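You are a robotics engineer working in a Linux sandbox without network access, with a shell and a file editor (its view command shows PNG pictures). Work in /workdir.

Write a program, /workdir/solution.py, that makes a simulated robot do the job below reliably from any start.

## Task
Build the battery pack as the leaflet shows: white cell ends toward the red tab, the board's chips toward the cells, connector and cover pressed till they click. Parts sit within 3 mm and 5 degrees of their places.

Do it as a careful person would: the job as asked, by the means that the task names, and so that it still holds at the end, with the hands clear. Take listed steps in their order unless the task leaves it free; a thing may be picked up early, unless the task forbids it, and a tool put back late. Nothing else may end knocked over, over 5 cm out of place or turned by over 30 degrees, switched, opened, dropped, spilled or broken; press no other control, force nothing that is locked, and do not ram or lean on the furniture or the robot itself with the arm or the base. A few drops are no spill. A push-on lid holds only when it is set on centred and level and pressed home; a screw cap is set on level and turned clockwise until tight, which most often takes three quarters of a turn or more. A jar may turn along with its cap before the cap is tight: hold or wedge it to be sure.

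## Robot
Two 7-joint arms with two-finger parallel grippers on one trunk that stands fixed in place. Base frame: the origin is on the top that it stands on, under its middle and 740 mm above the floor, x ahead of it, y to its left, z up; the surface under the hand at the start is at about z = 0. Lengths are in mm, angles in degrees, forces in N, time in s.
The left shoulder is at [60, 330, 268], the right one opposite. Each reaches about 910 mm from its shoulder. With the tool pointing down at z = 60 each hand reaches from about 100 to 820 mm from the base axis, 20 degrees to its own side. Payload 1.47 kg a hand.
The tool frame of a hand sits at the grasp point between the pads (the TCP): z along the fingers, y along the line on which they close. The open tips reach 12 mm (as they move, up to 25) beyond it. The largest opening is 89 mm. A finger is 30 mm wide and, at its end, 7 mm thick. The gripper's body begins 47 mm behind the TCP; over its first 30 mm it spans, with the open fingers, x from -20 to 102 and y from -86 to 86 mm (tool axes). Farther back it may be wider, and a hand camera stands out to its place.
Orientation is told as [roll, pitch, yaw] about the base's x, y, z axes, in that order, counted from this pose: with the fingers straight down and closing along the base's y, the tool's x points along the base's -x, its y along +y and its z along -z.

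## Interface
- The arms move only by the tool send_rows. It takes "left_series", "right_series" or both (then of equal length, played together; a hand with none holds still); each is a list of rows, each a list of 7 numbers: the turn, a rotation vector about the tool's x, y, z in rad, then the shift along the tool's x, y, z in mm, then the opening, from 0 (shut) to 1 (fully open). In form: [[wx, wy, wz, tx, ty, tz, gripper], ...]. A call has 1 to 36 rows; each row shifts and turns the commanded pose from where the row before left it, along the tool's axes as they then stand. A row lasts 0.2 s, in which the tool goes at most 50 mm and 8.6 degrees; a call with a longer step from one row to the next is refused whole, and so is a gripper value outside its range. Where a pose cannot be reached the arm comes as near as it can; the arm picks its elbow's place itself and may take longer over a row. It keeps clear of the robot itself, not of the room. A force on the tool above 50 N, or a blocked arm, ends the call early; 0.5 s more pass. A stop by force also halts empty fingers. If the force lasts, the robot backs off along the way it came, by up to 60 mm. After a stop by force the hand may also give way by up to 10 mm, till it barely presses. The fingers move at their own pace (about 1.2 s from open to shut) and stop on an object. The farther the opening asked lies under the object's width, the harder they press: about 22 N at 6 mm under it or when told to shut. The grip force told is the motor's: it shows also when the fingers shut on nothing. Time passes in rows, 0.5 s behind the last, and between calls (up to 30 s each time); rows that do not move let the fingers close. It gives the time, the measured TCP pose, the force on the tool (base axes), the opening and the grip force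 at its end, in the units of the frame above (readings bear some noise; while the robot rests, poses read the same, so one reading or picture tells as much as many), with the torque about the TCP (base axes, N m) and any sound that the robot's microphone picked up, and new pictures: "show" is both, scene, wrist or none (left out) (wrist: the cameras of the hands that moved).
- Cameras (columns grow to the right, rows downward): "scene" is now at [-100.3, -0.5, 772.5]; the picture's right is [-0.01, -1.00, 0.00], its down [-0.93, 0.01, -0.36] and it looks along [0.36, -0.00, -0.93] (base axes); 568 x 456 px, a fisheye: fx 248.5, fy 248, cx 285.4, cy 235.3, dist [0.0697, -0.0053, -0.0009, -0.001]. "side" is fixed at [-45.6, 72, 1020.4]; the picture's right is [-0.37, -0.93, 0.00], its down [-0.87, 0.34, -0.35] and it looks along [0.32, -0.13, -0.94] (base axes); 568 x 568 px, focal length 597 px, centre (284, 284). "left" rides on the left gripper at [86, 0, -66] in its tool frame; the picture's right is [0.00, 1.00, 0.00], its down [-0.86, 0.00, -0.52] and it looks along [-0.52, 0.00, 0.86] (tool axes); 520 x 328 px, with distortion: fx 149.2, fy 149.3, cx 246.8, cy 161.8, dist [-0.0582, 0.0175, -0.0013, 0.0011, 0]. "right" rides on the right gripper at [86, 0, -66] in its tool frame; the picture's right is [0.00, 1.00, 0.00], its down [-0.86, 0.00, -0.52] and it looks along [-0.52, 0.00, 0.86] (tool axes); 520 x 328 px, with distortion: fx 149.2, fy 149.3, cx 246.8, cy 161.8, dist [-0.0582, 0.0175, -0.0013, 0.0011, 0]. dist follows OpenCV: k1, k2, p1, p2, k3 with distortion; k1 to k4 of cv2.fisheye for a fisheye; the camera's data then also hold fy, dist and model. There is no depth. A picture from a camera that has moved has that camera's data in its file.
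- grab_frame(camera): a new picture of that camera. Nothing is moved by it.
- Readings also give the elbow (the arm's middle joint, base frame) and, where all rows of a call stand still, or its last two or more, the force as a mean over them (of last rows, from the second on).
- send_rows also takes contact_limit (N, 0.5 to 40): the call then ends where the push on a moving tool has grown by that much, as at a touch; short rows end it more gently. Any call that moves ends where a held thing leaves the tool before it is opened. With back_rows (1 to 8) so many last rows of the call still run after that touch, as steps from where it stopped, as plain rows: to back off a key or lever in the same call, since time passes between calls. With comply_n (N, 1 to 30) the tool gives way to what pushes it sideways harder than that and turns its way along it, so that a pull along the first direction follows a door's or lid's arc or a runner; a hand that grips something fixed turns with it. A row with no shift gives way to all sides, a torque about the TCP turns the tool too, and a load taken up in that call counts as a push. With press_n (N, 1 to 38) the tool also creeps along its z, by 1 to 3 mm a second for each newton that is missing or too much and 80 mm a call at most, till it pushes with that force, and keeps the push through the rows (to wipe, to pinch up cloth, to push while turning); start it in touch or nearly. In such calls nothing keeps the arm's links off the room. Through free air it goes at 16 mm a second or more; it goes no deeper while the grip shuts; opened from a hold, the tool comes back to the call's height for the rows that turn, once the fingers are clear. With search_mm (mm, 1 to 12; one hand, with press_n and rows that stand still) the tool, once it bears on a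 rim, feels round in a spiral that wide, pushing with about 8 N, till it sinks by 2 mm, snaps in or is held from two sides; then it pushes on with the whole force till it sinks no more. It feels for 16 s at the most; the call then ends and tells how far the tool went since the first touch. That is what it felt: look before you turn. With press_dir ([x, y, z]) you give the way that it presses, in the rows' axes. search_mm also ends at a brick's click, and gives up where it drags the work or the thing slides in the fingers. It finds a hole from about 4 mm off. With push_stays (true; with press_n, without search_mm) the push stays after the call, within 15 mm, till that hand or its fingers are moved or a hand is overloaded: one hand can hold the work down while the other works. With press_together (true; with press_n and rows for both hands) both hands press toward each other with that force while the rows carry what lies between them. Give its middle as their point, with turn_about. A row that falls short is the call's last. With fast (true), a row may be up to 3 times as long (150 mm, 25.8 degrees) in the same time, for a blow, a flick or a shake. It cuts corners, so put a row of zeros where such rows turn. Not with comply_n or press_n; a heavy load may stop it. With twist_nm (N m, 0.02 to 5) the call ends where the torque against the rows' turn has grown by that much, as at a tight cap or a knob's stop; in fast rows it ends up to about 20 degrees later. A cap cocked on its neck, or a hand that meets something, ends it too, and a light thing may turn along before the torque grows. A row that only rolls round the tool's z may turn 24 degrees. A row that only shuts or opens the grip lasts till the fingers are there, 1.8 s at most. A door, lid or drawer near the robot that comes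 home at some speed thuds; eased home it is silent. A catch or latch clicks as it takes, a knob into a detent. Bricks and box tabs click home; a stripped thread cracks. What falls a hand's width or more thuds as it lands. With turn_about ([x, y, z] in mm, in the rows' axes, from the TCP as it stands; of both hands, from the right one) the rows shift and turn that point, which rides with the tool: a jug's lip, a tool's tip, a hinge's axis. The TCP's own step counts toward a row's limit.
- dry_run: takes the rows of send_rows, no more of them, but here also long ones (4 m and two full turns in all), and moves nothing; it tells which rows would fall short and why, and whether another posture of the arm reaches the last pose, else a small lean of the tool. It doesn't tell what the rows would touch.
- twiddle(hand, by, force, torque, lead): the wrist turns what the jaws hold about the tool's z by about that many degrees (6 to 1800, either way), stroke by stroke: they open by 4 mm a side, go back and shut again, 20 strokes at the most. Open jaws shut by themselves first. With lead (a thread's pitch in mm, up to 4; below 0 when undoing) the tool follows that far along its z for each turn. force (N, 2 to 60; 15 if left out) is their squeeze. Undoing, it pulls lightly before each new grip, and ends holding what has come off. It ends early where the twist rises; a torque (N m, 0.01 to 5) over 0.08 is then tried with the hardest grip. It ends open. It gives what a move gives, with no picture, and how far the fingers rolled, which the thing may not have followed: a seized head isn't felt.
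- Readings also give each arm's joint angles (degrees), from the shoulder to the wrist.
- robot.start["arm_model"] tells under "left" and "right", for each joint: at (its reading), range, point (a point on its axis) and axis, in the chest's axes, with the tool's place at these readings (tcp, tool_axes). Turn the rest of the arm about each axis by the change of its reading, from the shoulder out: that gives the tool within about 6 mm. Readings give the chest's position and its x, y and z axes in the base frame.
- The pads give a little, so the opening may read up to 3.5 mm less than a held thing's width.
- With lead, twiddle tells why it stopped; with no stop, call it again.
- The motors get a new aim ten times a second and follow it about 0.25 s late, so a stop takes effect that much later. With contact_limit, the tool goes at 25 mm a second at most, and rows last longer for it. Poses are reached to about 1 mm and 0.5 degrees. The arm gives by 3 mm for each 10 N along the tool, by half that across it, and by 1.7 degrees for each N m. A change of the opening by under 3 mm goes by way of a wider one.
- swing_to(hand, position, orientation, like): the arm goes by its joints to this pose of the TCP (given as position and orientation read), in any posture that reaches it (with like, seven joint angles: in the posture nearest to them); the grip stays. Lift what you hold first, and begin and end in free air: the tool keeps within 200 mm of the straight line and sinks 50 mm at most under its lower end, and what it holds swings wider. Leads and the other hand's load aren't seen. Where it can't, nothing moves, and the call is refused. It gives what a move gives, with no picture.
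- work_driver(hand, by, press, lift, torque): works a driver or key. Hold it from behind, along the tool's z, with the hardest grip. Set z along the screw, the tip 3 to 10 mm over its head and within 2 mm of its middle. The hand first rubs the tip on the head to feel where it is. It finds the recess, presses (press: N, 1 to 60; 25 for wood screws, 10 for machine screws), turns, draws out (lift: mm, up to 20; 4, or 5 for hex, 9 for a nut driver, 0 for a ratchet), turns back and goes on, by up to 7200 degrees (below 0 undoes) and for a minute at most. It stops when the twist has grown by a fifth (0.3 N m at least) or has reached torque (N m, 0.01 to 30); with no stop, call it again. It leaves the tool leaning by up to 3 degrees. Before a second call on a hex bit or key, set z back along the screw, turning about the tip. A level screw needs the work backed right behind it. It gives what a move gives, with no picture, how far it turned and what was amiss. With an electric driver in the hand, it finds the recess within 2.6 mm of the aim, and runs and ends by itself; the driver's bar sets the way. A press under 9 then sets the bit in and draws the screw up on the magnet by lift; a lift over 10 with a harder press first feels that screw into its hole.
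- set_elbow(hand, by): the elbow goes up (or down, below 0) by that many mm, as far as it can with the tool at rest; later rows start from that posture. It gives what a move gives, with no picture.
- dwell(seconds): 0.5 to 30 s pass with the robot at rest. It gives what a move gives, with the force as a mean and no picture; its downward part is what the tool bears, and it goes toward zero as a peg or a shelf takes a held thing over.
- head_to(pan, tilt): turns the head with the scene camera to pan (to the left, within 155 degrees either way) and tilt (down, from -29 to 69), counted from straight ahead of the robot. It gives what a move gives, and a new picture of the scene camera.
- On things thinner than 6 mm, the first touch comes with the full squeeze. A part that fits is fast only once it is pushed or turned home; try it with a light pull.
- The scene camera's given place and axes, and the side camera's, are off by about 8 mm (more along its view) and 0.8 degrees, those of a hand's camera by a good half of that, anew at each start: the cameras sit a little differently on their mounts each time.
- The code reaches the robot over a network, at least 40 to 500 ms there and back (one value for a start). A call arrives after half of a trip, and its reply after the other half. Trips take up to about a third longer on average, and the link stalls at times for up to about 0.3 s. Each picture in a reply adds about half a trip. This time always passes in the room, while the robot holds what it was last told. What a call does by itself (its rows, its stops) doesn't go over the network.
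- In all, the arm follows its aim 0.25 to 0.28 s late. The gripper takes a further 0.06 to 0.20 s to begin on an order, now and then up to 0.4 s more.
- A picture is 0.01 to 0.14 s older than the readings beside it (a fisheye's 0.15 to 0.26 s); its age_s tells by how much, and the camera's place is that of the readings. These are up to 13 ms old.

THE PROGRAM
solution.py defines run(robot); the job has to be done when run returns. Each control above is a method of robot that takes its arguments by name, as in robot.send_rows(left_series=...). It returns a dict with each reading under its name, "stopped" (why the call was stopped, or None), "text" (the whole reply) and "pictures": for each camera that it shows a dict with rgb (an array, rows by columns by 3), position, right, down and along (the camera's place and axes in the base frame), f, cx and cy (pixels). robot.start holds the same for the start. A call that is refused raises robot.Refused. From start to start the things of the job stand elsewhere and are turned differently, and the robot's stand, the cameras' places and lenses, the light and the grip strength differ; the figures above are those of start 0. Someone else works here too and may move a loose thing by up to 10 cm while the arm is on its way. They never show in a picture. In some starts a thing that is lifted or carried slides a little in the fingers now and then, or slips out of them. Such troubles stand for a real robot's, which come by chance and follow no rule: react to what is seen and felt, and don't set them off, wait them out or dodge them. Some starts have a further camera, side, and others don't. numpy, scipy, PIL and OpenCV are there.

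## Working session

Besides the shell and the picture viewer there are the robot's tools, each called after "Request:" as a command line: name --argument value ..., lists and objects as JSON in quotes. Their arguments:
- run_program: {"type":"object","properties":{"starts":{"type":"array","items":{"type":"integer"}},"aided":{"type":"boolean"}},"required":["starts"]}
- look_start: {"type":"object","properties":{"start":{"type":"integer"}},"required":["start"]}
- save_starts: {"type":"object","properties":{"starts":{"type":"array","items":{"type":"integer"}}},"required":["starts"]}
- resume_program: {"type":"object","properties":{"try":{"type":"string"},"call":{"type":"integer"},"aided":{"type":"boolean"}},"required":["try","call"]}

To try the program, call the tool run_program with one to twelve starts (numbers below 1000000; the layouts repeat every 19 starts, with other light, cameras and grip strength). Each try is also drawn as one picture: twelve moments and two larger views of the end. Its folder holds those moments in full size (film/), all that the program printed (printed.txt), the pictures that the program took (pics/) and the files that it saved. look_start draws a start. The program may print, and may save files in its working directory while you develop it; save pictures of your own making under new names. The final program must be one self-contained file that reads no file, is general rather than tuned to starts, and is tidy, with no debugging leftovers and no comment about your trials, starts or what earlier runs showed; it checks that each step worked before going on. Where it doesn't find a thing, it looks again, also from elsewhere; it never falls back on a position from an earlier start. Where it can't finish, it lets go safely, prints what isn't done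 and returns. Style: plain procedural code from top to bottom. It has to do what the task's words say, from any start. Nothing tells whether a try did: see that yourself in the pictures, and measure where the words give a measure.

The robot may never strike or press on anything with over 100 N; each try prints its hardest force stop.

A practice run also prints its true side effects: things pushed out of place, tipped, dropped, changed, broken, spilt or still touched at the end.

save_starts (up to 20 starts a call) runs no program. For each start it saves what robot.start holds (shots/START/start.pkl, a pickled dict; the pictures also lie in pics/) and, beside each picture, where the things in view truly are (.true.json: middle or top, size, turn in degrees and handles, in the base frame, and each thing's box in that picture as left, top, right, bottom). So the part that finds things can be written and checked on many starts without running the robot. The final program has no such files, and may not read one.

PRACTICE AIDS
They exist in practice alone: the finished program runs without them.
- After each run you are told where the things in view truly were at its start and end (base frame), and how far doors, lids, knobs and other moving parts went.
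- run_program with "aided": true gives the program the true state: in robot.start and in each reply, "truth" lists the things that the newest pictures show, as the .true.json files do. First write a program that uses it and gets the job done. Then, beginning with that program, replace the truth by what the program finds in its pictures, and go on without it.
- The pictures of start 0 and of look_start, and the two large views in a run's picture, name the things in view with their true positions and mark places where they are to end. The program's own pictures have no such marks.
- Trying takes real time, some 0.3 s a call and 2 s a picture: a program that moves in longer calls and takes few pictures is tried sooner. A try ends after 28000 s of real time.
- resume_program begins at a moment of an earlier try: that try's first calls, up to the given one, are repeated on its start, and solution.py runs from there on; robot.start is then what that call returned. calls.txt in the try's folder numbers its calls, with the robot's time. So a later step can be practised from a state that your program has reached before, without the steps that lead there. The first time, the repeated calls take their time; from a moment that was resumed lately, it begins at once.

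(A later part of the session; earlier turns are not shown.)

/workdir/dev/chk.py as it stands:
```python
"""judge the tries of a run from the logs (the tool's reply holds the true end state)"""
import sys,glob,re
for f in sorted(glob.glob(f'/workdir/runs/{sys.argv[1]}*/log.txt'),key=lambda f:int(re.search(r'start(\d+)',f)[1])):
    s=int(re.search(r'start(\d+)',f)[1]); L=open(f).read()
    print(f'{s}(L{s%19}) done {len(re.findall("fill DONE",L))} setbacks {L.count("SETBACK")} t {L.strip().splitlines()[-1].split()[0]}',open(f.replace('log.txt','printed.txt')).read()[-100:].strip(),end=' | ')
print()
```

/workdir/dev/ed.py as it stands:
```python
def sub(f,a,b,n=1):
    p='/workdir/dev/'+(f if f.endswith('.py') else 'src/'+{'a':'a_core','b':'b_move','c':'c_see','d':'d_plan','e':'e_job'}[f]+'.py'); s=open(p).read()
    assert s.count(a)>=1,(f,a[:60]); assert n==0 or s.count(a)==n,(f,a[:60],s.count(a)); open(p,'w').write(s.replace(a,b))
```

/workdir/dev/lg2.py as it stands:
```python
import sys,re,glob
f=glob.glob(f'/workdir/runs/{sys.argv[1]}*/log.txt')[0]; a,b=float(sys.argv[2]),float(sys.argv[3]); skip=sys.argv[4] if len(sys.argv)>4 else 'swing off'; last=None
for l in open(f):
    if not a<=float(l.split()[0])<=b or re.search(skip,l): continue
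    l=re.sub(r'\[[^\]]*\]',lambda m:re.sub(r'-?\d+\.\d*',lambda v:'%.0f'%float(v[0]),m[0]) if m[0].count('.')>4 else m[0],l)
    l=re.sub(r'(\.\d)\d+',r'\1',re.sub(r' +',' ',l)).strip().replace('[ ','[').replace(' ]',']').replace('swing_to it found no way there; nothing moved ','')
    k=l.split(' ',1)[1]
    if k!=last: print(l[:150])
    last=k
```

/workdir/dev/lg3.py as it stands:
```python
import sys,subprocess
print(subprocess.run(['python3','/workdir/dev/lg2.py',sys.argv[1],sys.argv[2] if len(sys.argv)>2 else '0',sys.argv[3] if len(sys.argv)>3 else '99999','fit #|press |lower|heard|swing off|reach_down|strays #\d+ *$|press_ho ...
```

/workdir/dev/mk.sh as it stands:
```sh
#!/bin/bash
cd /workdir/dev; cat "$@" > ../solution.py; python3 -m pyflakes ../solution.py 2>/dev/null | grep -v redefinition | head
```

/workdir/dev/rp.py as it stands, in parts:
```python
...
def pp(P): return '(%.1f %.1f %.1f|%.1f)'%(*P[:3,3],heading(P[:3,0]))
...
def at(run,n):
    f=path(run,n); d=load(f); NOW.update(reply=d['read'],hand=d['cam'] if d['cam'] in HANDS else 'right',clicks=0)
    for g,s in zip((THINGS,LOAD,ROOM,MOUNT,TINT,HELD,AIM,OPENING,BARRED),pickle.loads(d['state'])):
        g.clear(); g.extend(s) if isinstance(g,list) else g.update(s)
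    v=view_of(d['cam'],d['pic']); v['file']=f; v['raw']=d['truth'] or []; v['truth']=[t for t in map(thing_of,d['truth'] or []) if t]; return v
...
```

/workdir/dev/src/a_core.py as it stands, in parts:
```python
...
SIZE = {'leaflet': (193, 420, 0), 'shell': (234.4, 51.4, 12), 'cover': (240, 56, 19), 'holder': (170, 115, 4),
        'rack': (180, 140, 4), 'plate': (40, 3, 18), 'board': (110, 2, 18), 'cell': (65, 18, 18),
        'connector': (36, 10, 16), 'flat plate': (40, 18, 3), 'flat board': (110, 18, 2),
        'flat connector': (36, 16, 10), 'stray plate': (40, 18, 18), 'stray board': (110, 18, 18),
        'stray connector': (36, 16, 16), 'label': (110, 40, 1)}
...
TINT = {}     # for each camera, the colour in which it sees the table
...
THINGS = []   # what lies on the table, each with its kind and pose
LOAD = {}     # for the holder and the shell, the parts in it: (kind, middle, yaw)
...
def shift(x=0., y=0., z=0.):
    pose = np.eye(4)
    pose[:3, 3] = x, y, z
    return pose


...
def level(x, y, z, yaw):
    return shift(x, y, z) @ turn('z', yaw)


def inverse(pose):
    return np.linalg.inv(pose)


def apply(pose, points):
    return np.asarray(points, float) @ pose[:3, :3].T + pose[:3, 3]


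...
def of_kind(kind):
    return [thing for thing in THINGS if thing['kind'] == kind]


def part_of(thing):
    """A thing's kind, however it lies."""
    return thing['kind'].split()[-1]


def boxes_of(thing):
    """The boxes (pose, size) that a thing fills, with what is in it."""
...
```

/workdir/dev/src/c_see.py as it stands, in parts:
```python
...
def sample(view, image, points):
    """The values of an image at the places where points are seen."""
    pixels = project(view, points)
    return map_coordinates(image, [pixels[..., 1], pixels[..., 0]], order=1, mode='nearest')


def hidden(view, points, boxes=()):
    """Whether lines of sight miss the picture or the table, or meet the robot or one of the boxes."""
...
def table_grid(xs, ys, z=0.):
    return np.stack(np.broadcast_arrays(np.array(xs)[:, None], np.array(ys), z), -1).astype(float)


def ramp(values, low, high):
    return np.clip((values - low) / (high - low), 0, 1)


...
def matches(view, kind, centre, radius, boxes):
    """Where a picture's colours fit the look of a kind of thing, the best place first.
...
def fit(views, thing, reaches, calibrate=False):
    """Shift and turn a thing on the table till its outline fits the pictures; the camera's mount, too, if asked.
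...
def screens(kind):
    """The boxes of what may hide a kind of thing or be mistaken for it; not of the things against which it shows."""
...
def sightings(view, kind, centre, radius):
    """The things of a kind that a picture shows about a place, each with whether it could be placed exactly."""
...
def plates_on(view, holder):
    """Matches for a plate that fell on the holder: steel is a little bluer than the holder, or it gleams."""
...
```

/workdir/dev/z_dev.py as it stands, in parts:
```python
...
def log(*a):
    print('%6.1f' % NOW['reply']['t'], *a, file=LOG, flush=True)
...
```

View /workdir/tmp/a.png

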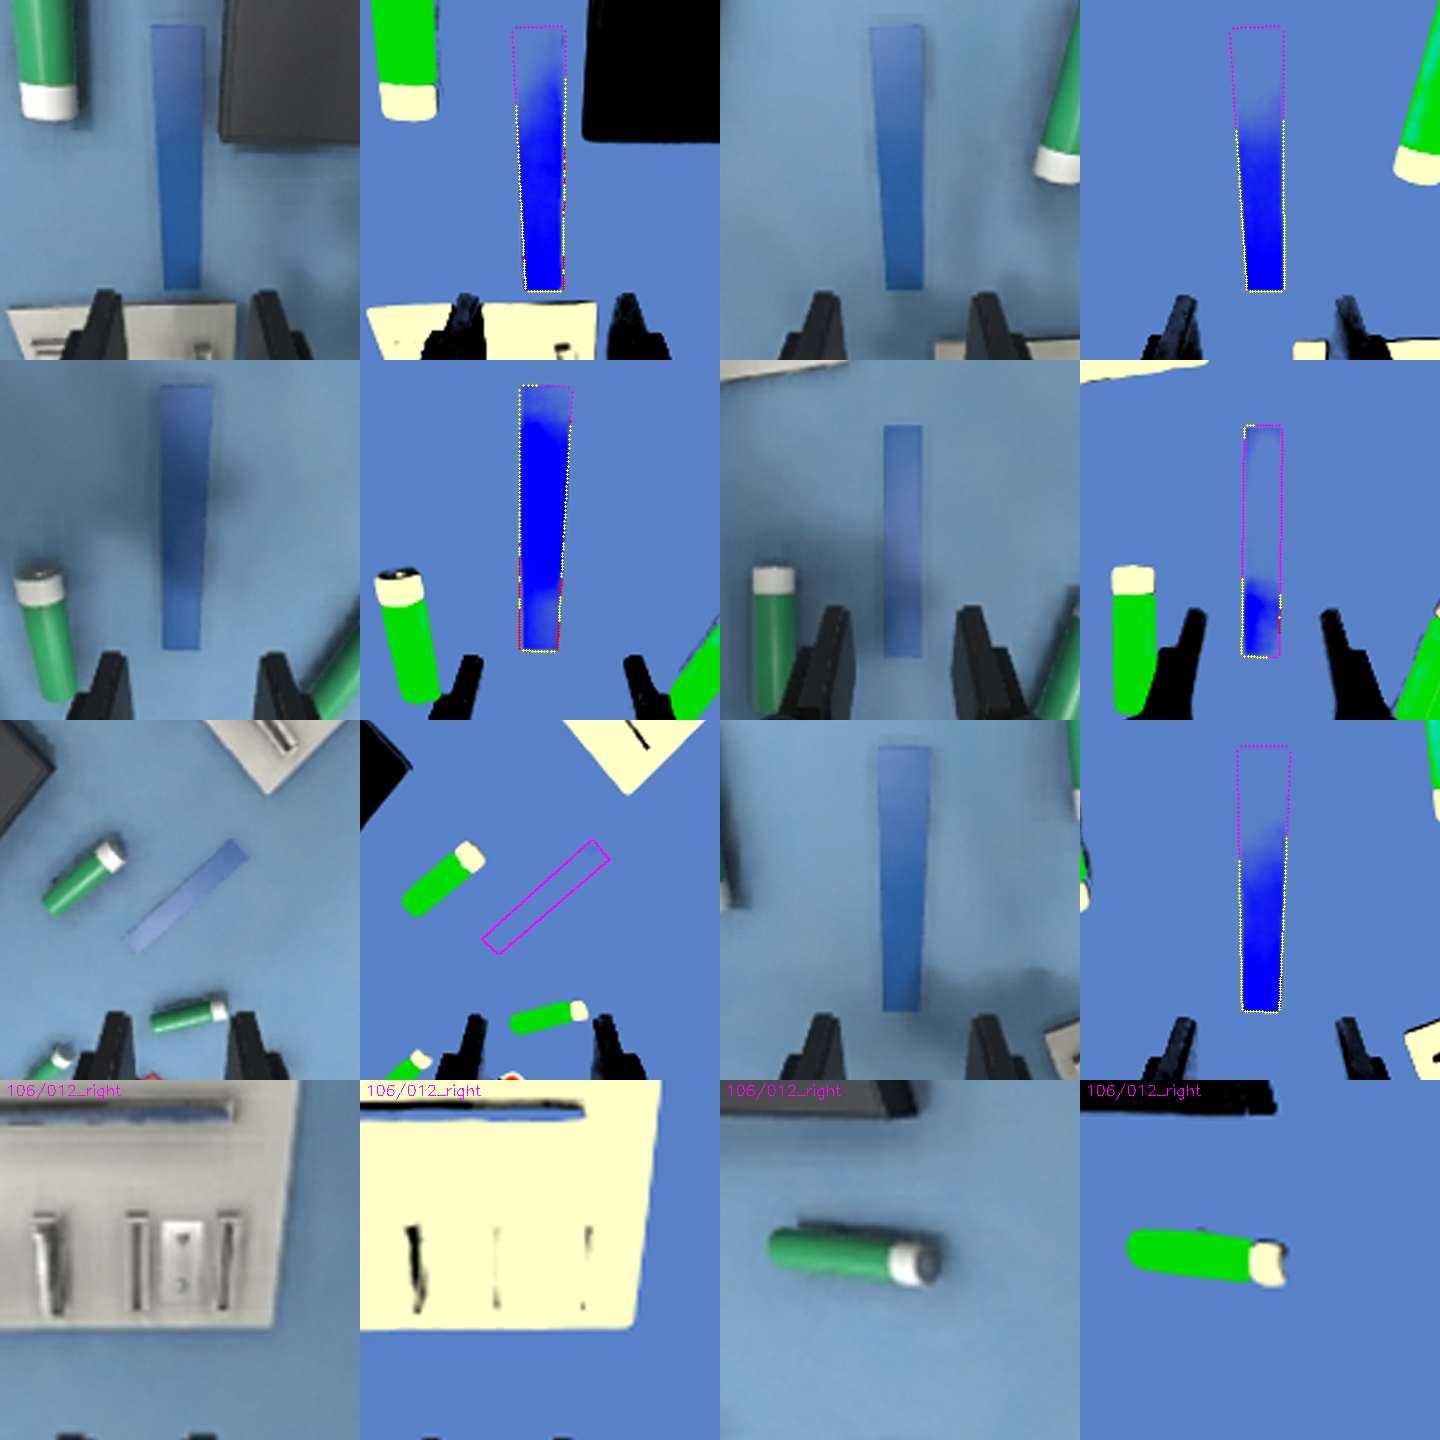

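```bash
cd /workdir/dev; export OMP_NUM_THREADS=1; cat > t16.py <<'E'
from rp import *
def tints(v,s=.7):
    r,g,b=np.moveaxis(np.log(cv2.GaussianBlur(v['rgb'],(0,0),s)+8),-1,0); return np.array([b-r,g-(r+b)/2,g])
for run,n,c in (('021_start106',4,(69,-25,7,90)),('021_start106',13,(-16,-27,10,90)),('017_start90',35,(48,-21,7,85)),('027_start106',12,(40.5,-24,7,90)),('027_start106',29,(-81,-25,7,90))):
    v=at(run,n); H=of_kind('holder')[0]['pose']; T=tints(v)
    P=apply(H, table_grid(range(-75, 76, 5), range(-45, 30, 5), 2)); P=P[~hidden(v,P)]; S=np.array([sample(v,t,P) for t in T]); m=np.median(S,1)
    Q=apply(H@level(*c),table_grid(range(-16,17,2),range(-6,7,2))).reshape(-1,3); U=np.array([sample(v,t,Q) for t in T])
    print(run,n,'holder',np.percentile((S.T-m)*100,(10,90),axis=0).T.ravel(),'plate',np.percentile((U.T-m)*100,(10,50,90),axis=0).T.ravel())
for run,n in (('027_start106',40),('027_start106',41),('027_start106',84),('027_start106',39),('023_start106',22),('017_start90',35),('016_start63',20),('016_start70',20),('019_start96',20),('019_start102',20)):
    v=at(run,n); T=tints(v,.6); X=T[0]/2-T[1]; X-=TINT[v['camera']][0]/2-TINT[v['camera']][1]
    P=table_grid(range(0,600,6),range(-500,500,6)).reshape(-1,3); P=P[~hidden(v,P,screens('x'))]; P=P[sample(v,v['layers']['table'],P)>.9]
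    o=[o for o in v['raw'] if 'board' in o['name'] and o['centre'][2]<3]
    print(run,n,'table',np.percentile(sample(v,X,P)*100,(1,10,50,90,99)),[np.percentile(sample(v,X,apply(level(*b['centre'],b['yaw']),table_grid(range(-50,50,2),range(-6,7,2))))*100,(5,25,50,90)) for b in o])
E
python3 t16.py
```

```text
021_start106 4 holder [ -0.9   1.5  -0.5   1.2 -40.3  14.4] plate [  2.    2.5   3.    1.2   2.3   2.8 -24.8 -22.3 -12.6]
021_start106 13 holder [ -0.6   0.8  -0.5   0.5 -22.9  11.4] plate [ 1.4  1.8  2.5 -1.5 -0.9 -0.5 -2.3  8.5 19.3]
017_start90 35 holder [ -0.6   1.2  -0.4   0.4 -26.9   8.8] plate [  1.4   2.    2.4  -0.6  -0.2   0.2 -20.7   3.    8.9]
027_start106 12 holder [ -0.6   0.9  -0.5   0.5 -34.   12.2] plate [ 0.6  1.   1.6 -0.9 -0.4  0.1 -5.9  2.2 16.4]
027_start106 29 holder [ -0.5   0.4  -0.3   0.3 -17.6   9.8] plate [ 2.6  5.3  6.  -2.  -1.9 -1.1 13.2 26.8 28.6]
027_start106 40 table [-1.6 -0.9  0.   1.   4.7] [array([ 4.4,  5.8,  8.1, 16.9])]
027_start106 41 table [-1.6 -0.9  0.   0.9  8.2] [array([15.8, 17.9, 19.1, 20.4])]
027_start106 84 table [-1.6 -1.   0.   1.3  2.5] [array([15. , 15.8, 17.8, 22.4])]
027_start106 39 table [-1.5 -0.9 -0.   1.   3.3] [array([17.4, 24. , 30.2, 31.4])]
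023_start106 22 table [-2.4 -0.8  0.   1.   3.2] [array([-4.2,  5.6, 15.9, 24.1])]
017_start90 35 table [-2.6 -0.9 -0.   1.2  2.2] []
016_start63 20 table [-2.4 -1.   0.1  1.2  2.4] []
016_start70 20 table [-4.1 -1.  -0.   1.3  2.3] []
019_start96 20 table [-2.7 -1.3 -0.1  1.   2.3] []
019_start102 20 table [-3.4 -1.3 -0.   1.3  2.5] []
```

```bash
cd /workdir/dev; export OMP_NUM_THREADS=1; python3 - <<'E'
from ed import sub
sub('c',"dark=grey * ramp(-light, 0.25, 0.6))\n    return layers","dark=grey * ramp(-light, 0.25, 0.6))\n    violet = ramp(blueness / 2 - greenness, 0.03, 0.07)\n    return {**layers, 'violet': violet, 'other': 1 - violet}")
sub('c',"    \"\"\"For each colour, how sure it is that a pixel has it. Colours are judged against that of the table.\"\"\"","    \"\"\"For each colour, how sure it is that a pixel has it. Colours are judged against that of the table.\n\n    Violet stands apart from the rest: it is what tells the board from the table even where it gleams.\n    \"\"\"")
sub('a',"""    'board': ([('navy dark', 1, 0, 0, 110, 2)], ('table', 1)),
    'flat board': ([('navy dark', 1, 0, 0, 110, 18)], ('table', 1)),
    'stray board': ([('navy', 0.7, 0, 0, 106, 3), ('navy', 0.3, 0, 0, 110, 18)], ('table dark green pale', 1))}""","""    'board': ([('violet', 1, 0, 0, 110, 2)], ('other', 1)),
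    'flat board': ([('violet', 1, 0, 0, 110, 18)], ('other', 1)),
    'stray board': ([('violet', 0.7, 0, 0, 106, 3), ('violet', 0.3, 0, 0, 110, 18)], ('other', 1))}""")
sub('a',"'board': ((1, 1, -1), 'table')}","'board': ((0, 1, -1), 'other')}")
sub('a',"'stray connector': (36, 16, 16), 'label': (110, 40, 1)}","'stray connector': (36, 16, 16)}")
sub('a',"""    if kind == 'cover':
        boxes += [(pose @ shift(z=9), SIZE['label'])]
""","")
sub('a',"""# A standing plate's""","""# What is pale on these: the cover's label and a cell's cap, each with its middle and size.
PALE = {'cover': ((0, 0, 9), (110, 40, 1)), 'cell': ((26, 0, 0), (13, 18, 18))}

# A standing plate's""")
sub('c',"[box for box in boxes_of(thing) if box[1] is not SIZE['label']], [], []","boxes_of(thing), [], []")
sub('c',"""            own = [box for box in own if box[1] is SIZE[kind.split()[-1]] or (box[1] is SIZE['label'] and kind != 'cell')]
""","""            own = [box for box in own if box[1] is SIZE[kind.split()[-1]]]
            if thing['kind'] in PALE and kind in ('stray plate', 'stray connector'):
                own.append((thing['pose'] @ shift(*PALE[thing['kind']][0]), PALE[thing['kind']][1]))
""")
sub('c',"ramp(blueness, 0.008, 0.024)","ramp(blueness, 0.004, 0.014)")
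sub('e',"if score > (0.42 if kind == 'board' else 0.55)]","if score > 0.55]")
E
cat > t17.py <<'E'
from rp import *
for run,ns in (('027_start106',(36,37,39,40,41,42,43,83,84,355)),('023_start106',(21,22,23,24))):
  for n in ns:
    v=at(run,n); o=[o for o in v['raw'] if 'board' in o['name']]; THINGS[:]=[t for t in THINGS if part_of(t)!='board']; LOAD['holder']=[]
    if not o: continue
    o=o[0]; c=o['centre'][:2]
    s=' '.join('%.2f%s'%(s,pp(p)) for s,p,_ in matches(v,'stray board',c,250,screens('stray board'))[:2]) if v['pose'][2,3]>200 else ''
    if not s: s=' '.join('%s %s %s %.2f'%(st,f,pp(t['pose']),fit([v],dict(t),(2,1))[0][0]) for st in('flat board','board') for t,f in sightings(v,st,c,30))
    print(n,c,o['yaw'],s)
for run,n in (('021_start106',4),('021_start106',13),('017_start90',35),('027_start106',4),('027_start106',12),('027_start106',29),('027_start106',5),('026_start106',24),('026_start106',46)):
    v=at(run,n); H=of_kind('holder')[0]
    print(run,n,' '.join('%.2f%s'%(s,pp(inverse(H['pose'])@p)) for s,p,_ in plates_on(v,H)),'|',' '.join('%.2f%s'%(s,pp(p)) for s,p,_ in matches(v,'stray plate',(350,-300),250,screens('stray plate'))[:2]))
E
python3 t17.py
```

```text
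36 [424.0, -245.0] -91.0 1.00(424.0 -241.0 9.0|88.0) 0.43(422.0 -301.0 9.0|88.0)
37 [424.0, -245.0] -91.0 flat board True (423.3 -244.4 1.0|88.8) 1.00 board True (416.8 -244.3 9.0|88.9) 0.52
39 [319.0, -219.0] -90.0 flat board True (318.7 -218.6 1.0|89.9) 1.00 board False (321.0 -217.0 9.0|88.0) 0.00
40 [321.0, -219.0] -92.0 0.88(325.0 -223.0 9.0|84.0) 0.37(321.0 -283.0 9.0|88.0)
41 [321.0, -219.0] -92.0 0.99(321.0 -221.0 9.0|88.0) 0.39(323.0 -161.0 9.0|88.0)
42 [321.0, -219.0] -92.0 0.85(325.0 -223.0 9.0|88.0) 0.38(321.0 -283.0 9.0|88.0)
43 [321.0, -219.0] -92.0 0.99(321.0 -221.0 9.0|88.0) 0.40(323.0 -161.0 9.0|88.0)
83 [319.0, -220.0] -98.0 flat board True (318.3 -220.3 1.0|82.6) 1.00 board False (317.0 -222.0 9.0|84.0) 0.00
84 [319.0, -220.0] -98.0 flat board True (318.5 -220.0 1.0|82.6) 1.00 board False (319.0 -220.0 9.0|84.0) 0.00
355 [300.0, -216.0] -117.0 flat board True (300.1 -216.1 1.0|63.1) 1.00 board False (300.0 -214.0 9.0|64.0) 0.00
21 [351.0, -54.0] 55.0 flat board True (351.3 -53.5 1.0|54.8) 0.95 board False (347.0 -54.0 9.0|60.0) 0.13
22 [351.0, -54.0] 55.0 0.83(357.0 -52.0 9.0|60.0) 0.34(393.0 -18.0 9.0|36.0)
23 [351.0, -54.0] 55.0 flat board True (351.2 -53.7 1.0|55.0) 0.86 board True (358.0 -57.8 9.0|55.0) 0.54
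24 [351.0, -54.0] 55.0 flat board True (350.9 -54.0 1.0|54.7) 0.92 board False (355.0 -50.0 9.0|52.0) 0.00
021_start106 4 0.73(69.8 -24.7 7.0|-90.6) 0.43(15.8 -20.2 7.0|-102.6) 0.42(-28.3 -27.7 7.0|-90.6) | 0.52(202.0 -76.0 9.0|156.0) 0.49(232.0 -174.0 9.0|144.0)
021_start106 13 0.85(-18.3 -27.8 7.0|101.4) 0.36(71.5 -54.7 7.0|-102.6) 0.30(-2.5 -50.0 7.0|173.4) | 0.57(202.0 -76.0 9.0|144.0) 0.55(334.0 -466.0 9.0|156.0)
017_start90 35 0.81(46.4 -18.6 7.0|-106.7) 0.38(-26.6 -25.5 7.0|-94.7) 0.30(58.8 -27.4 7.0|169.3) | 0.40(340.0 -148.0 9.0|0.0)
027_start106 4 0.59(83.7 -24.9 7.0|-102.6) 0.49(-28.3 -27.7 7.0|-90.6) 0.42(13.7 -26.1 7.0|-90.6) | 0.66(368.0 -482.0 9.0|0.0) 0.50(234.0 -174.0 9.0|144.0)
027_start106 12 0.64(39.8 -18.5 7.0|113.3) 0.39(-68.4 -29.1 7.0|-90.7) 0.36(-22.2 -17.7 7.0|-102.7) | 0.51(202.0 -76.0 9.0|144.0) 0.49(232.0 -174.0 9.0|144.0)
027_start106 29 0.67(-78.3 -23.0 7.0|-90.7) | 0.64(202.0 -74.0 9.0|144.0) 0.60(366.0 -304.0 9.0|0.0)
027_start106 5 0.39(17.8 -22.2 7.0|-102.6) 0.38(-24.2 -21.8 7.0|101.4) 0.32(-62.2 -19.4 7.0|89.4) | 0.98(278.0 -398.0 9.0|0.0) 0.47(234.0 -178.0 9.0|96.0)
026_start106 24  | 0.48(378.0 -210.0 9.0|156.0) 0.47(234.0 -176.0 9.0|120.0)
026_start106 46 0.49(-49.3 46.8 7.0|-174.9) 0.38(-46.0 2.7 7.0|-162.9) 0.36(-92.1 -4.6 7.0|101.1) | 0.43(296.0 -50.0 9.0|96.0) 0.42(376.0 -196.0 9.0|108.0)
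```

```bash
cd /workdir/dev; export OMP_NUM_THREADS=1; python3 - <<'E'
from ed import sub
sub('a',"""# What is pale on these: the cover's label and a cell's cap, each with its middle and size.
PALE = {'cover': ((0, 0, 9), (110, 40, 1)), 'cell': ((26, 0, 0), (13, 18, 18))}""","""# What looks pale on these: the cover's label, a cell's cap and the shell's tab, each with its middle and size.
PALE = {'cover': ((0, 0, 9), (110, 40, 1)), 'cell': ((26, 0, 0), (13, 18, 18)), 'shell': ((128, 0, -5), (22, 36, 2))}""")
sub('lg3.py',".stdout)",".stdout[:int(sys.argv[4]) if len(sys.argv)>4 else 5000])")
E
./mk.sh src/*.py z_dev.py
```

```text
(no output)
```

Request:
run_program --starts '[95,100,107,109]' --aided true

```text
start 95: the program ran to its end; ended at 330 s after 114 calls; force stops 0; side effects: none; picture: runs/028_start95/film.png
truly, at the start (base frame, mm): battery shell middle [148.0, -143.0, 6.0], turned 6.0 degrees; battery cell middle [495.0, 131.0, 9.0], turned 122.0 degrees; battery cell middle [368.0, -108.0, 9.0], turned -176.0 degrees; battery cell middle [173.0, 16.0, 9.0], turned 141.0 degrees; battery cell middle [254.0, 53.0, 9.0], turned 57.0 degrees; battery cell middle [320.0, -15.0, 9.0], turned 100.0 degrees; battery cell middle [539.0, 158.0, 9.0], turned 167.0 degrees; contact plate middle [346.0, -333.0, 13.0], turned -97.0 degrees; contact plate middle [341.0, -373.0, 13.0], turned -97.0 degrees; contact plate middle [336.0, -413.0, 13.0], turned -97.0 degrees; contact plate middle [331.0, -452.0, 13.0], turned -97.0 degrees; protection board middle [403.0, -401.0, 13.0], turned -97.0 degrees; connector block middle [381.0, -246.0, 8.0], turned 38.0 degrees; battery cover middle [465.0, -108.0, 10.0], turned -90.0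 degrees; leaflet middle [610.0, -89.0, 133.0], turned -91.0 degrees; slotted plate holder middle [364.0, -396.0, 5.0], turned -97.0 degrees
truly, at the end (base frame, mm): battery shell middle [215.0, -159.0, 6.0], turned -39.0 degrees; battery cell middle [495.0, 131.0, 9.0], turned 122.0 degrees; battery cell middle [368.0, -108.0, 9.0], turned -176.0 degrees; battery cell middle [173.0, 16.0, 9.0], turned 141.0 degrees; battery cell middle [254.0, 53.0, 9.0], turned 57.0 degrees; battery cell middle [320.0, -15.0, 9.0], turned 100.0 degrees; battery cell middle [539.0, 158.0, 9.0], turned 167.0 degrees; contact plate middle [346.0, -333.0, 13.0], turned -97.0 degrees; contact plate middle [341.0, -373.0, 13.0], turned -97.0 degrees; contact plate middle [336.0, -413.0, 13.0], turned -97.0 degrees; contact plate middle [331.0, -452.0, 13.0], turned -97.0 degrees; protection board middle [403.0, -401.0, 13.0], turned -97.0 degrees; connector block middle [381.0, -246.0, 8.0], turned 38.0 degrees; battery cover middle [465.0, -108.0, 10.0], turned -90.0 degrees
Stopped: the right camera got too few pictures of the shell. Not built in: plate, plate, plate, plate, board, cell, cell, cell, cell, cell, cell, connector, cover

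start 100: the program ran to its end; ended at 762 s after 441 calls; force stops 0; side effects: none; picture: runs/028_start100/film.png
truly, at the start (base frame, mm): battery shell middle [265.0, -27.0, 6.0], turned -93.0 degrees; battery cell middle [166.0, 116.0, 9.0], turned -50.0 degrees; battery cell middle [384.0, 279.0, 9.0], turned -34.0 degrees; battery cell middle [309.0, 347.0, 12.0], turned 51.0 degrees; battery cell middle [164.0, 0.0, 9.0], turned 61.0 degrees; battery cell middle [76.0, 182.0, 9.0], turned 75.0 degrees; battery cell middle [15.0, 159.0, 9.0], turned 81.0 degrees; contact plate middle [248.0, -239.0, 13.0], turned -88.0 degrees; contact plate middle [249.0, -279.0, 13.0], turned -88.0 degrees; contact plate middle [250.0, -319.0, 13.0], turned -88.0 degrees; contact plate middle [252.0, -359.0, 13.0], turned -88.0 degrees; protection board middle [315.0, -297.0, 13.0], turned -88.0 degrees; connector block middle [18.0, -118.0, 8.0], turned -145.0 degrees; battery cover middle [356.0, -19.0, 10.0], turned -89.0 degrees; leaflet middle [516.0, -32.0, 133.0], turned -88.0 degrees; ribbed cell holder middle [270.0, 252.0, 4.0], turned -90.0 degrees
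truly, at the end (base frame, mm): battery shell middle [266.0, -26.0, 6.0], turned -92.0 degrees; battery cell middle [265.0, -18.0, 12.0], turned -93.0 degrees; battery cell middle [245.0, 57.0, 12.0], turned -92.0 degrees; battery cell middle [242.0, -16.0, 12.0], turned -92.0 degrees; battery cell middle [268.0, 57.0, 12.0], turned -93.0 degrees; battery cell middle [261.0, -92.0, 12.0], turned -92.0 degrees; battery cell middle [239.0, -90.0, 12.0], turned -92.0 degrees; contact plate middle [258.0, 93.0, 12.0], turned 88.0 degrees; contact plate middle [256.0, 20.0, 12.0], turned 88.0 degrees; contact plate middle [253.0, -54.0, 12.0], turned -92.0 degrees; contact plate middle [249.0, -128.0, 12.0], turned 88.0 degrees; protection board middle [277.0, -18.0, 12.0], turned -93.0 degrees; connector block middle [292.0, -79.0, 11.0], turned -92.0 degrees; battery cover middle [256.0, -17.0, 16.0], turned 88.0 degrees

start 107: the program ran to its end; ended at 879 s after 467 calls; force stops 0; side effects: none; picture: runs/028_start107/film.png
truly, at the start (base frame, mm): battery shell middle [158.0, 75.0, 6.0], turned 75.0 degrees; battery cell middle [215.0, 324.0, 9.0], turned -132.0 degrees; battery cell middle [306.0, 129.0, 9.0], turned -126.0 degrees; battery cell middle [295.0, -15.0, 9.0], turned 5.0 degrees; battery cell middle [329.0, 359.0, 13.0], turned 85.0 degrees; battery cell middle [430.0, 434.0, 9.0], turned -65.0 degrees; battery cell middle [181.0, 417.0, 9.0], turned -103.0 degrees; contact plate middle [247.0, -185.0, 13.0], turned -97.0 degrees; contact plate middle [242.0, -225.0, 13.0], turned -97.0 degrees; contact plate middle [237.0, -265.0, 13.0], turned -97.0 degrees; contact plate middle [232.0, -304.0, 13.0], turned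 -97.0 degrees; protection board middle [304.0, -253.0, 13.0], turned -97.0 degrees; connector block middle [232.0, -116.0, 8.0], turned 132.0 degrees; battery cover middle [415.0, 42.0, 10.0], turned -90.0 degrees; leaflet middle [566.0, 96.0, 133.0], turned -87.0 degrees; ribbed cell holder middle [356.0, 298.0, 4.0], turned -91.0 degrees
truly, at the end (base frame, mm): battery shell middle [215.0, 93.0, 6.0], turned 60.0 degrees; battery cell middle [249.0, 148.0, 12.0], turned 60.0 degrees; battery cell middle [212.0, 85.0, 12.0], turned 60.0 degrees; battery cell middle [175.0, 21.0, 12.0], turned 60.0 degrees; battery cell middle [231.0, 73.0, 12.0], turned 60.0 degrees; battery cell middle [194.0, 9.0, 12.0], turned 60.0 degrees; battery cell middle [268.0, 138.0, 12.0], turned 60.0 degrees; contact plate middle [166.0, -17.0, 12.0], turned 60.0 degrees; contact plate middle [203.0, 47.0, 12.0], turned -121.0 degrees; contact plate middle [241.0, 110.0, 12.0], turned -120.0 degrees; contact plate middle [278.0, 174.0, 12.0], turned -120.0 degrees; protection board middle [201.0, 91.0, 12.0], turned 60.0 degrees; connector block middle [216.0, 151.0, 11.0], turned 60.0 degrees; battery cover middle [220.0, 80.0, 16.0], turned -120.0 degrees

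start 109: the program ran to its end; ended at 735 s after 453 calls; force stops 0; side effects: none; picture: runs/028_start109/film.png
truly, at the start (base frame, mm): battery shell middle [351.0, -16.0, 6.0], turned -90.0 degrees; battery cell middle [463.0, 418.0, 9.0], turned -74.0 degrees; battery cell middle [390.0, 387.0, 9.0], turned -140.0 degrees; battery cell middle [137.0, 146.0, 9.0], turned -159.0 degrees; battery cell middle [232.0, 116.0, 9.0], turned 17.0 degrees; battery cell middle [490.0, 184.0, 9.0], turned 59.0 degrees; battery cell middle [345.0, 286.0, 13.0], turned 95.0 degrees; contact plate middle [286.0, -197.0, 13.0], turned -122.0 degrees; contact plate middle [265.0, -231.0, 13.0], turned -122.0 degrees; contact plate middle [244.0, -265.0, 13.0], turned -122.0 degrees; contact plate middle [223.0, -299.0, 13.0], turned -122.0 degrees; protection board middle [310.0, -282.0, 13.0], turned -122.0 degrees; connector block middle [272.0, 69.0, 8.0], turned -6.0 degrees; battery cover middle [445.0, 2.0, 10.0], turned -96.0 degrees; ribbed cell holder middle [374.0, 241.0, 4.0], turned -85.0 degrees; leaflet middle [604.0, 7.0, 133.0], turned -92.0 degrees
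truly, at the end (base frame, mm): battery shell middle [354.0, -18.0, 6.0], turned -90.0 degrees; battery cell middle [352.0, 64.0, 12.0], turned -90.0 degrees; battery cell middle [330.0, 64.0, 12.0], turned -90.0 degrees; battery cell middle [351.0, -83.0, 12.0], turned -90.0 degrees; battery cell middle [330.0, -9.0, 12.0], turned -89.0 degrees; battery cell middle [330.0, -83.0, 12.0], turned -90.0 degrees; battery cell middle [351.0, -9.0, 12.0], turned -90.0 degrees; contact plate middle [341.0, 27.0, 12.0], turned -90.0 degrees; contact plate middle [341.0, 101.0, 12.0], turned -90.0 degrees; contact plate middle [341.0, -47.0, 12.0], turned 90.0 degrees; contact plate middle [342.0, -120.0, 12.0], turned -90.0 degrees; protection board middle [365.0, -9.0, 12.0], turned -90.0 degrees; connector block middle [382.0, -69.0, 11.0], turned -90.0 degrees; battery cover middle [343.0, -10.0, 16.0], turned -90.0 degrees
```

```bash
cd /workdir/dev; python3 chk.py 028; grep -h -c SETBACK ../runs/028*/log.txt
```

```text
95(L0) done 0 setbacks 20 t 327.3 t built in: plate, plate, plate, plate, board, cell, cell, cell, cell, cell, cell, connector, cover | 100(L5) done 13 setbacks 5 t 759.1  | 107(L12) done 13 setbacks 1 t 876.7  | 109(L14) done 13 setbacks 1 t 732.5  | 
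5
1
1
20
```

```bash
cd /workdir/dev; python3 lg2.py 028_start95 0 400 "press |lower|heard|swing off|fit #" | head -40; for s in 100 107 109; do echo == $s; grep -B4 SETBACK ../runs/028_start$s/log.txt | grep -v "swing off" | cut -c1-170 | sed 's/  */ /g' | head -30; done
```

```text
1.5 measure_table {'back': -44, 'front': 740, 'right': -716, 'left': 496}
9.0 measure_table {'back': -44, 'front': 740, 'right': -728, 'left': 496}
24.7 search {} sh(136,-152)
76.3 search {} sh(136,-152) co(464,-101) ho(362,-390) ra(369,158) ce(369,-102) ce(494,132) ce(320,-11) ce(255,58) ce(178,19) co(379,-239) ce(538,159)
76.3 pick shell left cost 0.7 grip 0.0 (135.9 -152.0 6.0|5.7) [81 16 0 124 -0 40 87]
87.0 reach_down shell (139.1 -152.8 6.0|5.7)
98.2 set_down (200.0 -160.0 24.5|-39.3)
127.0 SETBACK the right camera got too few pictures of the shell #16
138.1 SETBACK the right camera got too few pictures of the shell #18
148.0 SETBACK the right camera got too few pictures of the shell #20
159.0 SETBACK the right camera got too few pictures of the shell #22
168.9 SETBACK the right camera got too few pictures of the shell #24
179.9 SETBACK the right camera got too few pictures of the shell #26
189.8 SETBACK the right camera got too few pictures of the shell #28
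200.8 SETBACK the right camera got too few pictures of the shell #30
210.7 SETBACK the right camera got too few pictures of the shell #32
221.8 SETBACK the right camera got too few pictures of the shell #34
231.6 SETBACK the right camera got too few pictures of the shell #36
242.6 SETBACK the right camera got too few pictures of the shell #38
252.4 SETBACK the right camera got too few pictures of the shell #40
263.5 SETBACK the right camera got too few pictures of the shell #42
274.6 SETBACK the right camera got too few pictures of the shell #44
285.7 SETBACK the right camera got too few pictures of the shell #46
295.4 SETBACK the right camera got too few pictures of the shell #48
306.4 SETBACK the right camera got too few pictures of the shell #50
316.2 SETBACK the right camera got too few pictures of the shell #52
327.3 SETBACK the right camera got too few pictures of the shell #54
== 100
 451.2 pick cell right cost 3.6 grip 0.0 (303.5 345.5 9.0|46.7) [ 70.2 67.6 -0. 36.1 0. 76.3 -66.5]
 457.6 fit #59 rack (269.9 251.3 2.0|89.9) d (-0.9 0.1 0.0|-0.1) [100] 99
 457.6 fit #59 cell (302.3 337.7 13.0|-124.7) d (-2.4 -0.5 0.0|-4.7) [83] 23
 457.6 fit #59 cell (295.5 328.2 13.0|-122.8) d (-2.4 13.2 0.0|33.2) [48] 0
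 457.6 SETBACK there is no room for the fingers at the cell #59
--
 493.4 fit #64 cover (356.0 -18.3 9.5|90.7) d (-0.5 -0.4 0.0|0.2) [79] 56
 493.4 fit #64 shell (255.4 -16.9 6.0|-92.3) d (-0.3 0.0 0.0|0.0) [97] 20
 493.4 fit #64 shell (255.4 -16.9 6.0|-92.3) d (0.0 -0.0 0.0|0.0) [97] 21
 493.4 pick cell right cost 7.0 grip 3.8 (12.9 160.4 9.0|80.4) [149.1 36.1 -47.3 110.1 -1.7 57. -64.4]
 497.1 SETBACK the right arm finds no way #64
 497.1 no travel right [ 0.8 -25.1 -0.6 95.1 -0.1 109.9 -65.6] [149.1 36.1 -47.3 110.1 -1.7 57. -64.4] [157.4 256.2 212.8 215.9 34.8 40.4]
 497.1 pick cell right cost 6.0 grip 3.8 (12.9 160.4 9.0|80.4) [149.1 36.1 -47.3 110.1 -1.7 57. 115.6]
 497.1 SETBACK the right arm finds no way #64
--
 622.0 REFUSED swing_to it found no way there; nothing moved [ 116.1 -0.5 11.2 85.4 38.5 116.6 -106.7] [ 103.7 -13.3 32.5 77.8 49.3 132.9 -126.3]
 623.5 REFUSED swing_to it found no way there; nothing moved [ 116.1 -0.5 11.2 85.4 38.5 116.6 -106.7] [ 107.1 -7. 24.1 81.9 44.3 124.9 -116.8]
 627.7 move err 44.5 d 106 [ 107.1 -7. 24.1 81.9 44.3 124.9 -116.8] [ 7.8 -54. 51.9 77.9 86.9 167.8 -139.8]
 627.7 SETBACK the left arm finds no way #74
--
 636.6 REFUSED swing_to it found no way there; nothing moved [ 57.4 21.8 35.7 118.9 -4.2 55.2 40.4] [ 46.7 0.5 26.6 109.8 9.5 81.9 6.2]
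 638.0 REFUSED swing_to it found no way there; nothing moved [ 57.4 21.8 35.7 118.9 -4.2 55.2 40.4] [ 52.6 11.2 30.4 114.3 3. 68.5 23. ]
 638.0 REFUSED swing_to it found no way there; nothing moved [ 55. 16.5 33.1 116.6 -0.7 61.9 31.8] [ 52.6 11.2 30.4 114.3 3. 68.5 23. ]
 639.4 move err 23.8 d 58 [ 52.6 11.2 30.4 114.3 3. 68.5 23. ] [ 54.9 14. 31. 115.8 1.3 64.6 27.9]
 639.4 SETBACK the left arm finds no way #74
== 107
 140.4 fit #21 shell (176.4 41.5 6.0|74.3) d (0.4 4.6 0.0|-0.5) [99 7 9 7 0 8 1 8] 64
 140.4 SETBACK the shell is not where it was last seen #21
== 109
 532.4 fit #70 cover (445.4 1.8 9.5|83.9) d (-1.8 -0.5 0.0|-0.1) [69] 77
 532.4 fit #70 rack (372.9 241.0 2.0|95.1) d (0.2 1.3 0.0|-0.1) [100] 68
 532.4 fit #70 cell (490.7 183.8 9.0|58.1) d (0.5 -1.9 0.0|-1.9) [92] 19
 532.4 fit #70 cell (496.3 192.6 9.0|57.1) d (-1.0 13.8 0.0|33.1) [65] 0
 532.4 SETBACK there is no room for the fingers at the cell #70
```

View /workdir/runs/028_start95/film.png

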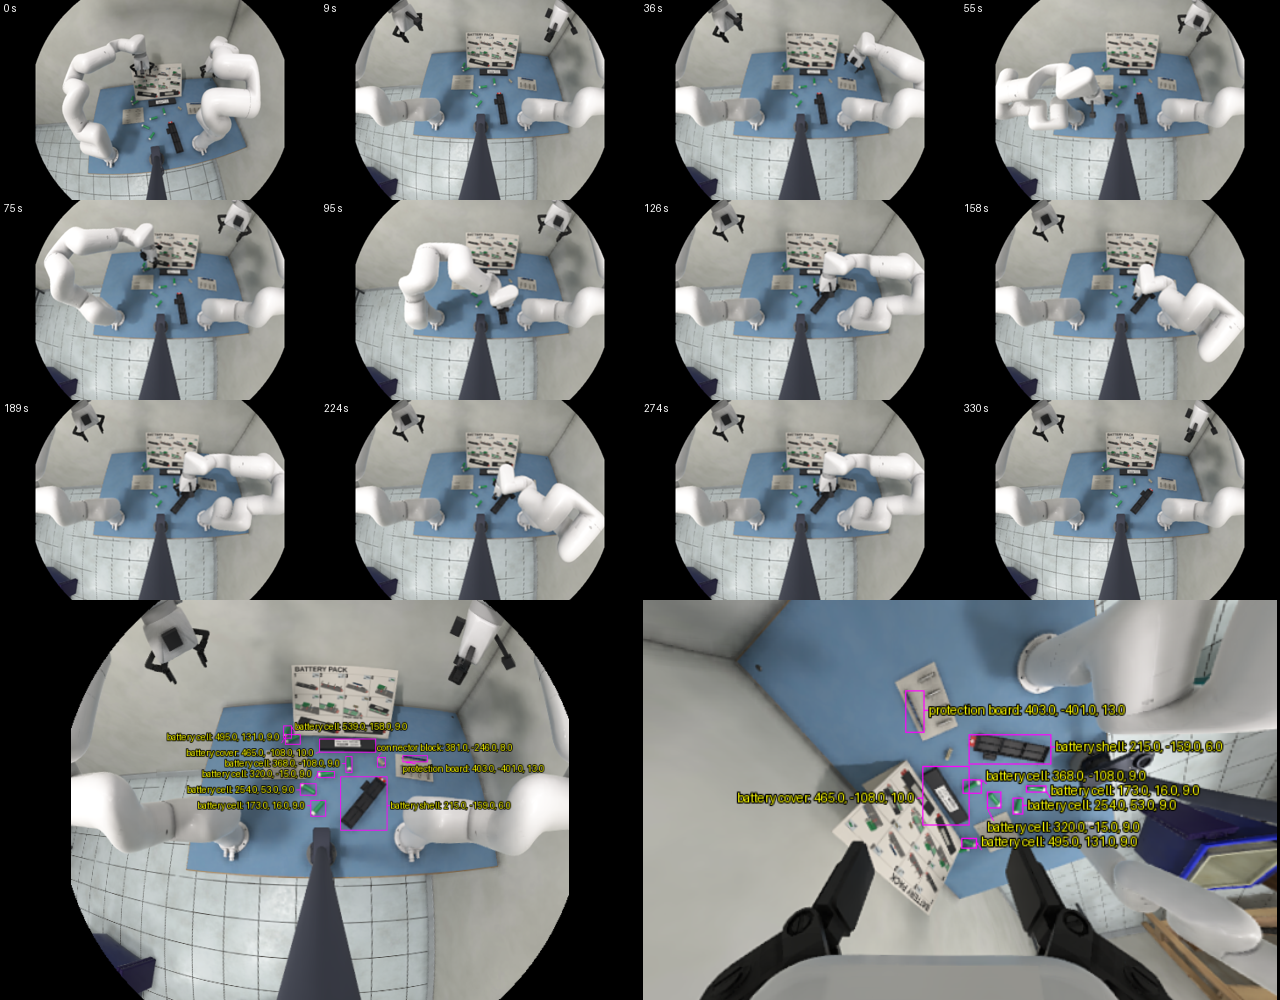

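```bash
cd /workdir/dev; python3 lg2.py 028_start100 600 665 "press |lower|heard|fit #" | head -40; grep -h -c REFUSED ../runs/02[78]*/log.txt; grep -h "move err" ../runs/0{16,17,19,27,28}*/log.txt | sed 's/  */ /g' | cut -c1-150 | head -30
```

```text
622.0 REFUSED [126 12 -9 93 28 101 -87] [104 -13 32 78 49 133 -126]
622.0 REFUSED [116 -0 11 85 38 117 -107] [104 -13 32 78 49 133 -126]
623.5 swing off 3.8 [111 -7 21 82 44 124 -116] [107 -7 24 82 44 125 -117] None
623.5 REFUSED [116 -0 11 85 38 117 -107] [107 -7 24 82 44 125 -117]
627.7 move err 44.5 d 106 [107 -7 24 82 44 125 -117] [8 -54 52 78 87 168 -140]
627.7 SETBACK the left arm finds no way #74
627.7 no travel left [8 -54 52 78 87 168 -140] [147 37 -48 107 7 69 -49] [408 94 188 367 28 34]
627.7 pick connector left cost 9.0 grip 1.9 (18.0 -118.3 8.0|35.2) [57 22 36 119 -4 55 40]
634.8 REFUSED [57 22 36 119 -4 55 40] [38 -21 15 100 24 109 -28]
636.6 REFUSED [57 22 36 119 -4 55 40] [47 0 27 110 10 82 6]
638.0 REFUSED [57 22 36 119 -4 55 40] [53 11 30 114 3 68 23]
638.0 REFUSED [55 16 33 117 -1 62 32] [53 11 30 114 3 68 23]
639.4 move err 23.8 d 58 [53 11 30 114 3 68 23] [55 14 31 116 1 65 28]
639.4 SETBACK the left arm finds no way #74
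639.4 no travel left [55 14 31 116 1 65 28] [57 22 36 119 -4 55 40] [310 32 113 331 11 39]
639.4 pick connector right cost 13.3 grip 0.0 (18.0 -118.3 8.0|35.2) [48 -74 67 172 65 78 20]
642.4 swing off 4.2 [27 -6 16 105 1 87 28] [32 -5 12 105 0 87 28] None
648.2 REFUSED [38 -96 66 170 46 74 41] [4 -51 25 150 24 91 38]
649.7 REFUSED [38 -96 66 170 46 74 41] [22 -73 45 160 34 82 40]
651.0 REFUSED [38 -96 66 170 46 74 41] [30 -83 55 165 39 77 41]
653.0 move err 0.3 d 13 [30 -83 55 165 39 77 41] [58 -69 44 174 10 56 70]
653.0 REFUSED [48 -74 67 172 65 78 20] [58 -69 44 174 10 56 70]
653.0 REFUSED [43 -85 66 171 56 76 30] [58 -69 44 174 10 56 70]
655.1 REFUSED [48 -74 67 172 65 78 20] [69 -56 37 176 17 51 60]
657.9 reach_down connector (18.4 -118.0 8.0|35.0)
5
13
0
0
0
 162.1 move err 2.5 d 0 [ 36.7 6.8 6.6 146.2 -1.9 27.3 48.8] [ 36.7 6.7 6.6 146.2 -1.9 27.3 48.8]
 163.0 move err 3.2 d 21 [ 36.7 6.7 6.6 146.2 -1.9 27.3 48.8] [ 36.5 3.3 6.9 146.1 -1. 30.7 48.1]
 193.9 move err 2.5 d 0 [ 33.6 -1.1 1.4 156.3 0. 24.8 39.2] [ 33.5 -1.2 1.4 156.3 0. 24.9 39.2]
 194.8 move err 3.7 d 21 [ 33.5 -1.2 1.4 156.3 0. 24.9 39.2] [ 33.5 -5.2 1.6 156.3 0.2 28.9 39.1]
 201.2 move err 2.0 d 20 [ 33.3 -5.4 1.8 156.1 0.3 29.3 39. ] [ 33.3 -9.2 1.9 155.6 0.5 33.7 38.9]
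 224.3 move err 2.4 d 23 [ 22.8 -8.4 1. 164.5 0.6 23.9 27.6] [ 22.7 -14.2 1. 164.1 0.7 30. 27.5]
 254.3 move err 2.4 d 0 [ 9.6 -13.1 0. 169.2 0. 24. 13.4] [ 9.6 -13.3 0. 169.2 0.1 24.1 13.4]
 255.3 move err 3.4 d 22 [ 9.6 -13.3 0. 169.2 0.1 24.1 13.4] [ 9.5 -18.3 0.1 169. 0. 29.4 13.4]
 294.1 move err 2.0 d 15 [ 29.8 -3.1 -2.6 156.6 -0.3 26.3 -58.3] [ 29.7 -5.4 -2.6 156.3 -0.4 28.9 -58.4]
 578.2 move err 2.2 d 0 [ 60.8 47.7 0.8 79.1 -1.3 53.4 -31.6] [ 60.8 47.7 0.8 79.1 -1.3 53.5 -31.6]
 578.9 move err 5.8 d 20 [ 60.8 47.7 0.8 79.1 -1.3 53.5 -31.6] [ 60.7 46.2 1. 79.1 -1.4 54.9 -31.6]
 584.5 move err 2.9 d 15 [ 60.6 47.2 1.1 78.8 -1.4 54.1 -31.6] [ 60.5 45.9 1.3 79.3 -1.5 54.9 -31.5]
 618.2 move err 5.5 d 0 [ 59.9 34.9 1.5 102.5 -1.3 42.5 -32.3] [ 59.9 34.9 1.6 102.5 -1.3 42.5 -32.3]
 619.1 move err 9.7 d 30 [ 59.9 34.9 1.6 102.5 -1.3 42.5 -32.3] [ 59.6 32.5 1.8 102.5 -1.4 44.7 -32.3]
 625.8 move err 2.3 d 16 [ 59.4 31.8 2.1 102.3 -1.5 45.8 -32.2] [ 59.3 30.2 2.3 102. -1.5 47.7 -32.2]
 158.8 move err 2.5 d 0 [ 45. 4.4 -11. 149.5 2.3 26. 28. ] [ 44.9 4.3 -11. 149.5 2.2 26.2 28. ]
 159.8 move err 3.4 d 22 [ 44.9 4.3 -11. 149.5 2.2 26.2 28. ] [ 44.7 0.8 -11.2 149.4 0.6 29.7 29.1]
 194.9 move err 2.4 d 0 [ 43.2 10.4 -0.5 141. 0.2 28.4 38.2] [ 43.1 10.4 -0.4 140.9 0.4 28.6 38. ]
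 195.9 move err 3.4 d 22 [ 43.1 10.4 -0.4 140.9 0.4 28.6 38. ] [ 43. 7.2 -0.4 140.9 0.2 31.8 38.1]
 230.9 move err 2.4 d 0 [ 50.6 17.5 -0.7 130.3 0.4 32. -134.6] [ 50.5 17.4 -0.7 130.3 0.4 32. -134.6]
 231.9 move err 4.3 d 21 [ 50.5 17.4 -0.7 130.3 0.4 32. -134.6] [ 50.3 15. -0.5 130.2 0.2 34.7 -134.4]
 268.6 move err 2.4 d 0 [ 52.4 25.7 3.3 117.2 -2.4 37.1 -126.9] [ 52.3 25.6 3.4 117.2 -2.4 37.2 -126.9]
 269.7 move err 3.4 d 21 [ 52.3 25.6 3.4 117.2 -2.4 37.2 -126.9] [ 51.9 23.3 3.8 117.1 -2.3 39.6 -127. ]
 564.7 move err 2.3 d 14 [ 37.9 13.7 1.8 135.2 -1. 30.8 -45.5] [ 37.5 12.1 1.9 135.1 -0.8 32.8 -45.9]
 574.9 move err 2.3 d 0 [ 37. 14.3 2.5 135.2 -0.7 30.6 -46.4] [ 36.9 14.2 2.5 135.2 -0.7 30.8 -46.4]
 575.9 move err 3.5 d 20 [ 36.9 14.2 2.5 135.2 -0.7 30.8 -46.4] [ 36.9 11.8 2.8 134.9 -0.6 33.5 -46.2]
 617.6 move err 5.4 d 0 [ 46.9 17.6 1.6 130.9 -1.1 31.6 -36.6] [ 46.8 17.5 1.7 131. -1.1 31.5 -36.6]
 618.6 move err 8.0 d 29 [ 46.8 17.5 1.7 131. -1.1 31.5 -36.6] [ 46.6 14.3 1.9 131. -1. 34.7 -36.7]
 166.3 move err 2.0 d 26 [ 34.8 -7.2 -1. 153. -0.1 34.3 28.8] [ 34.6 -2.6 -0.9 153.7 0. 29. 28.7]
 172.6 move err 2.5 d 0 [ 34.5 0.8 -0.7 154.1 0.1 25.3 29.1] [ 34.5 0.6 -0.7 154.1 0.1 25.4 29.2]
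```

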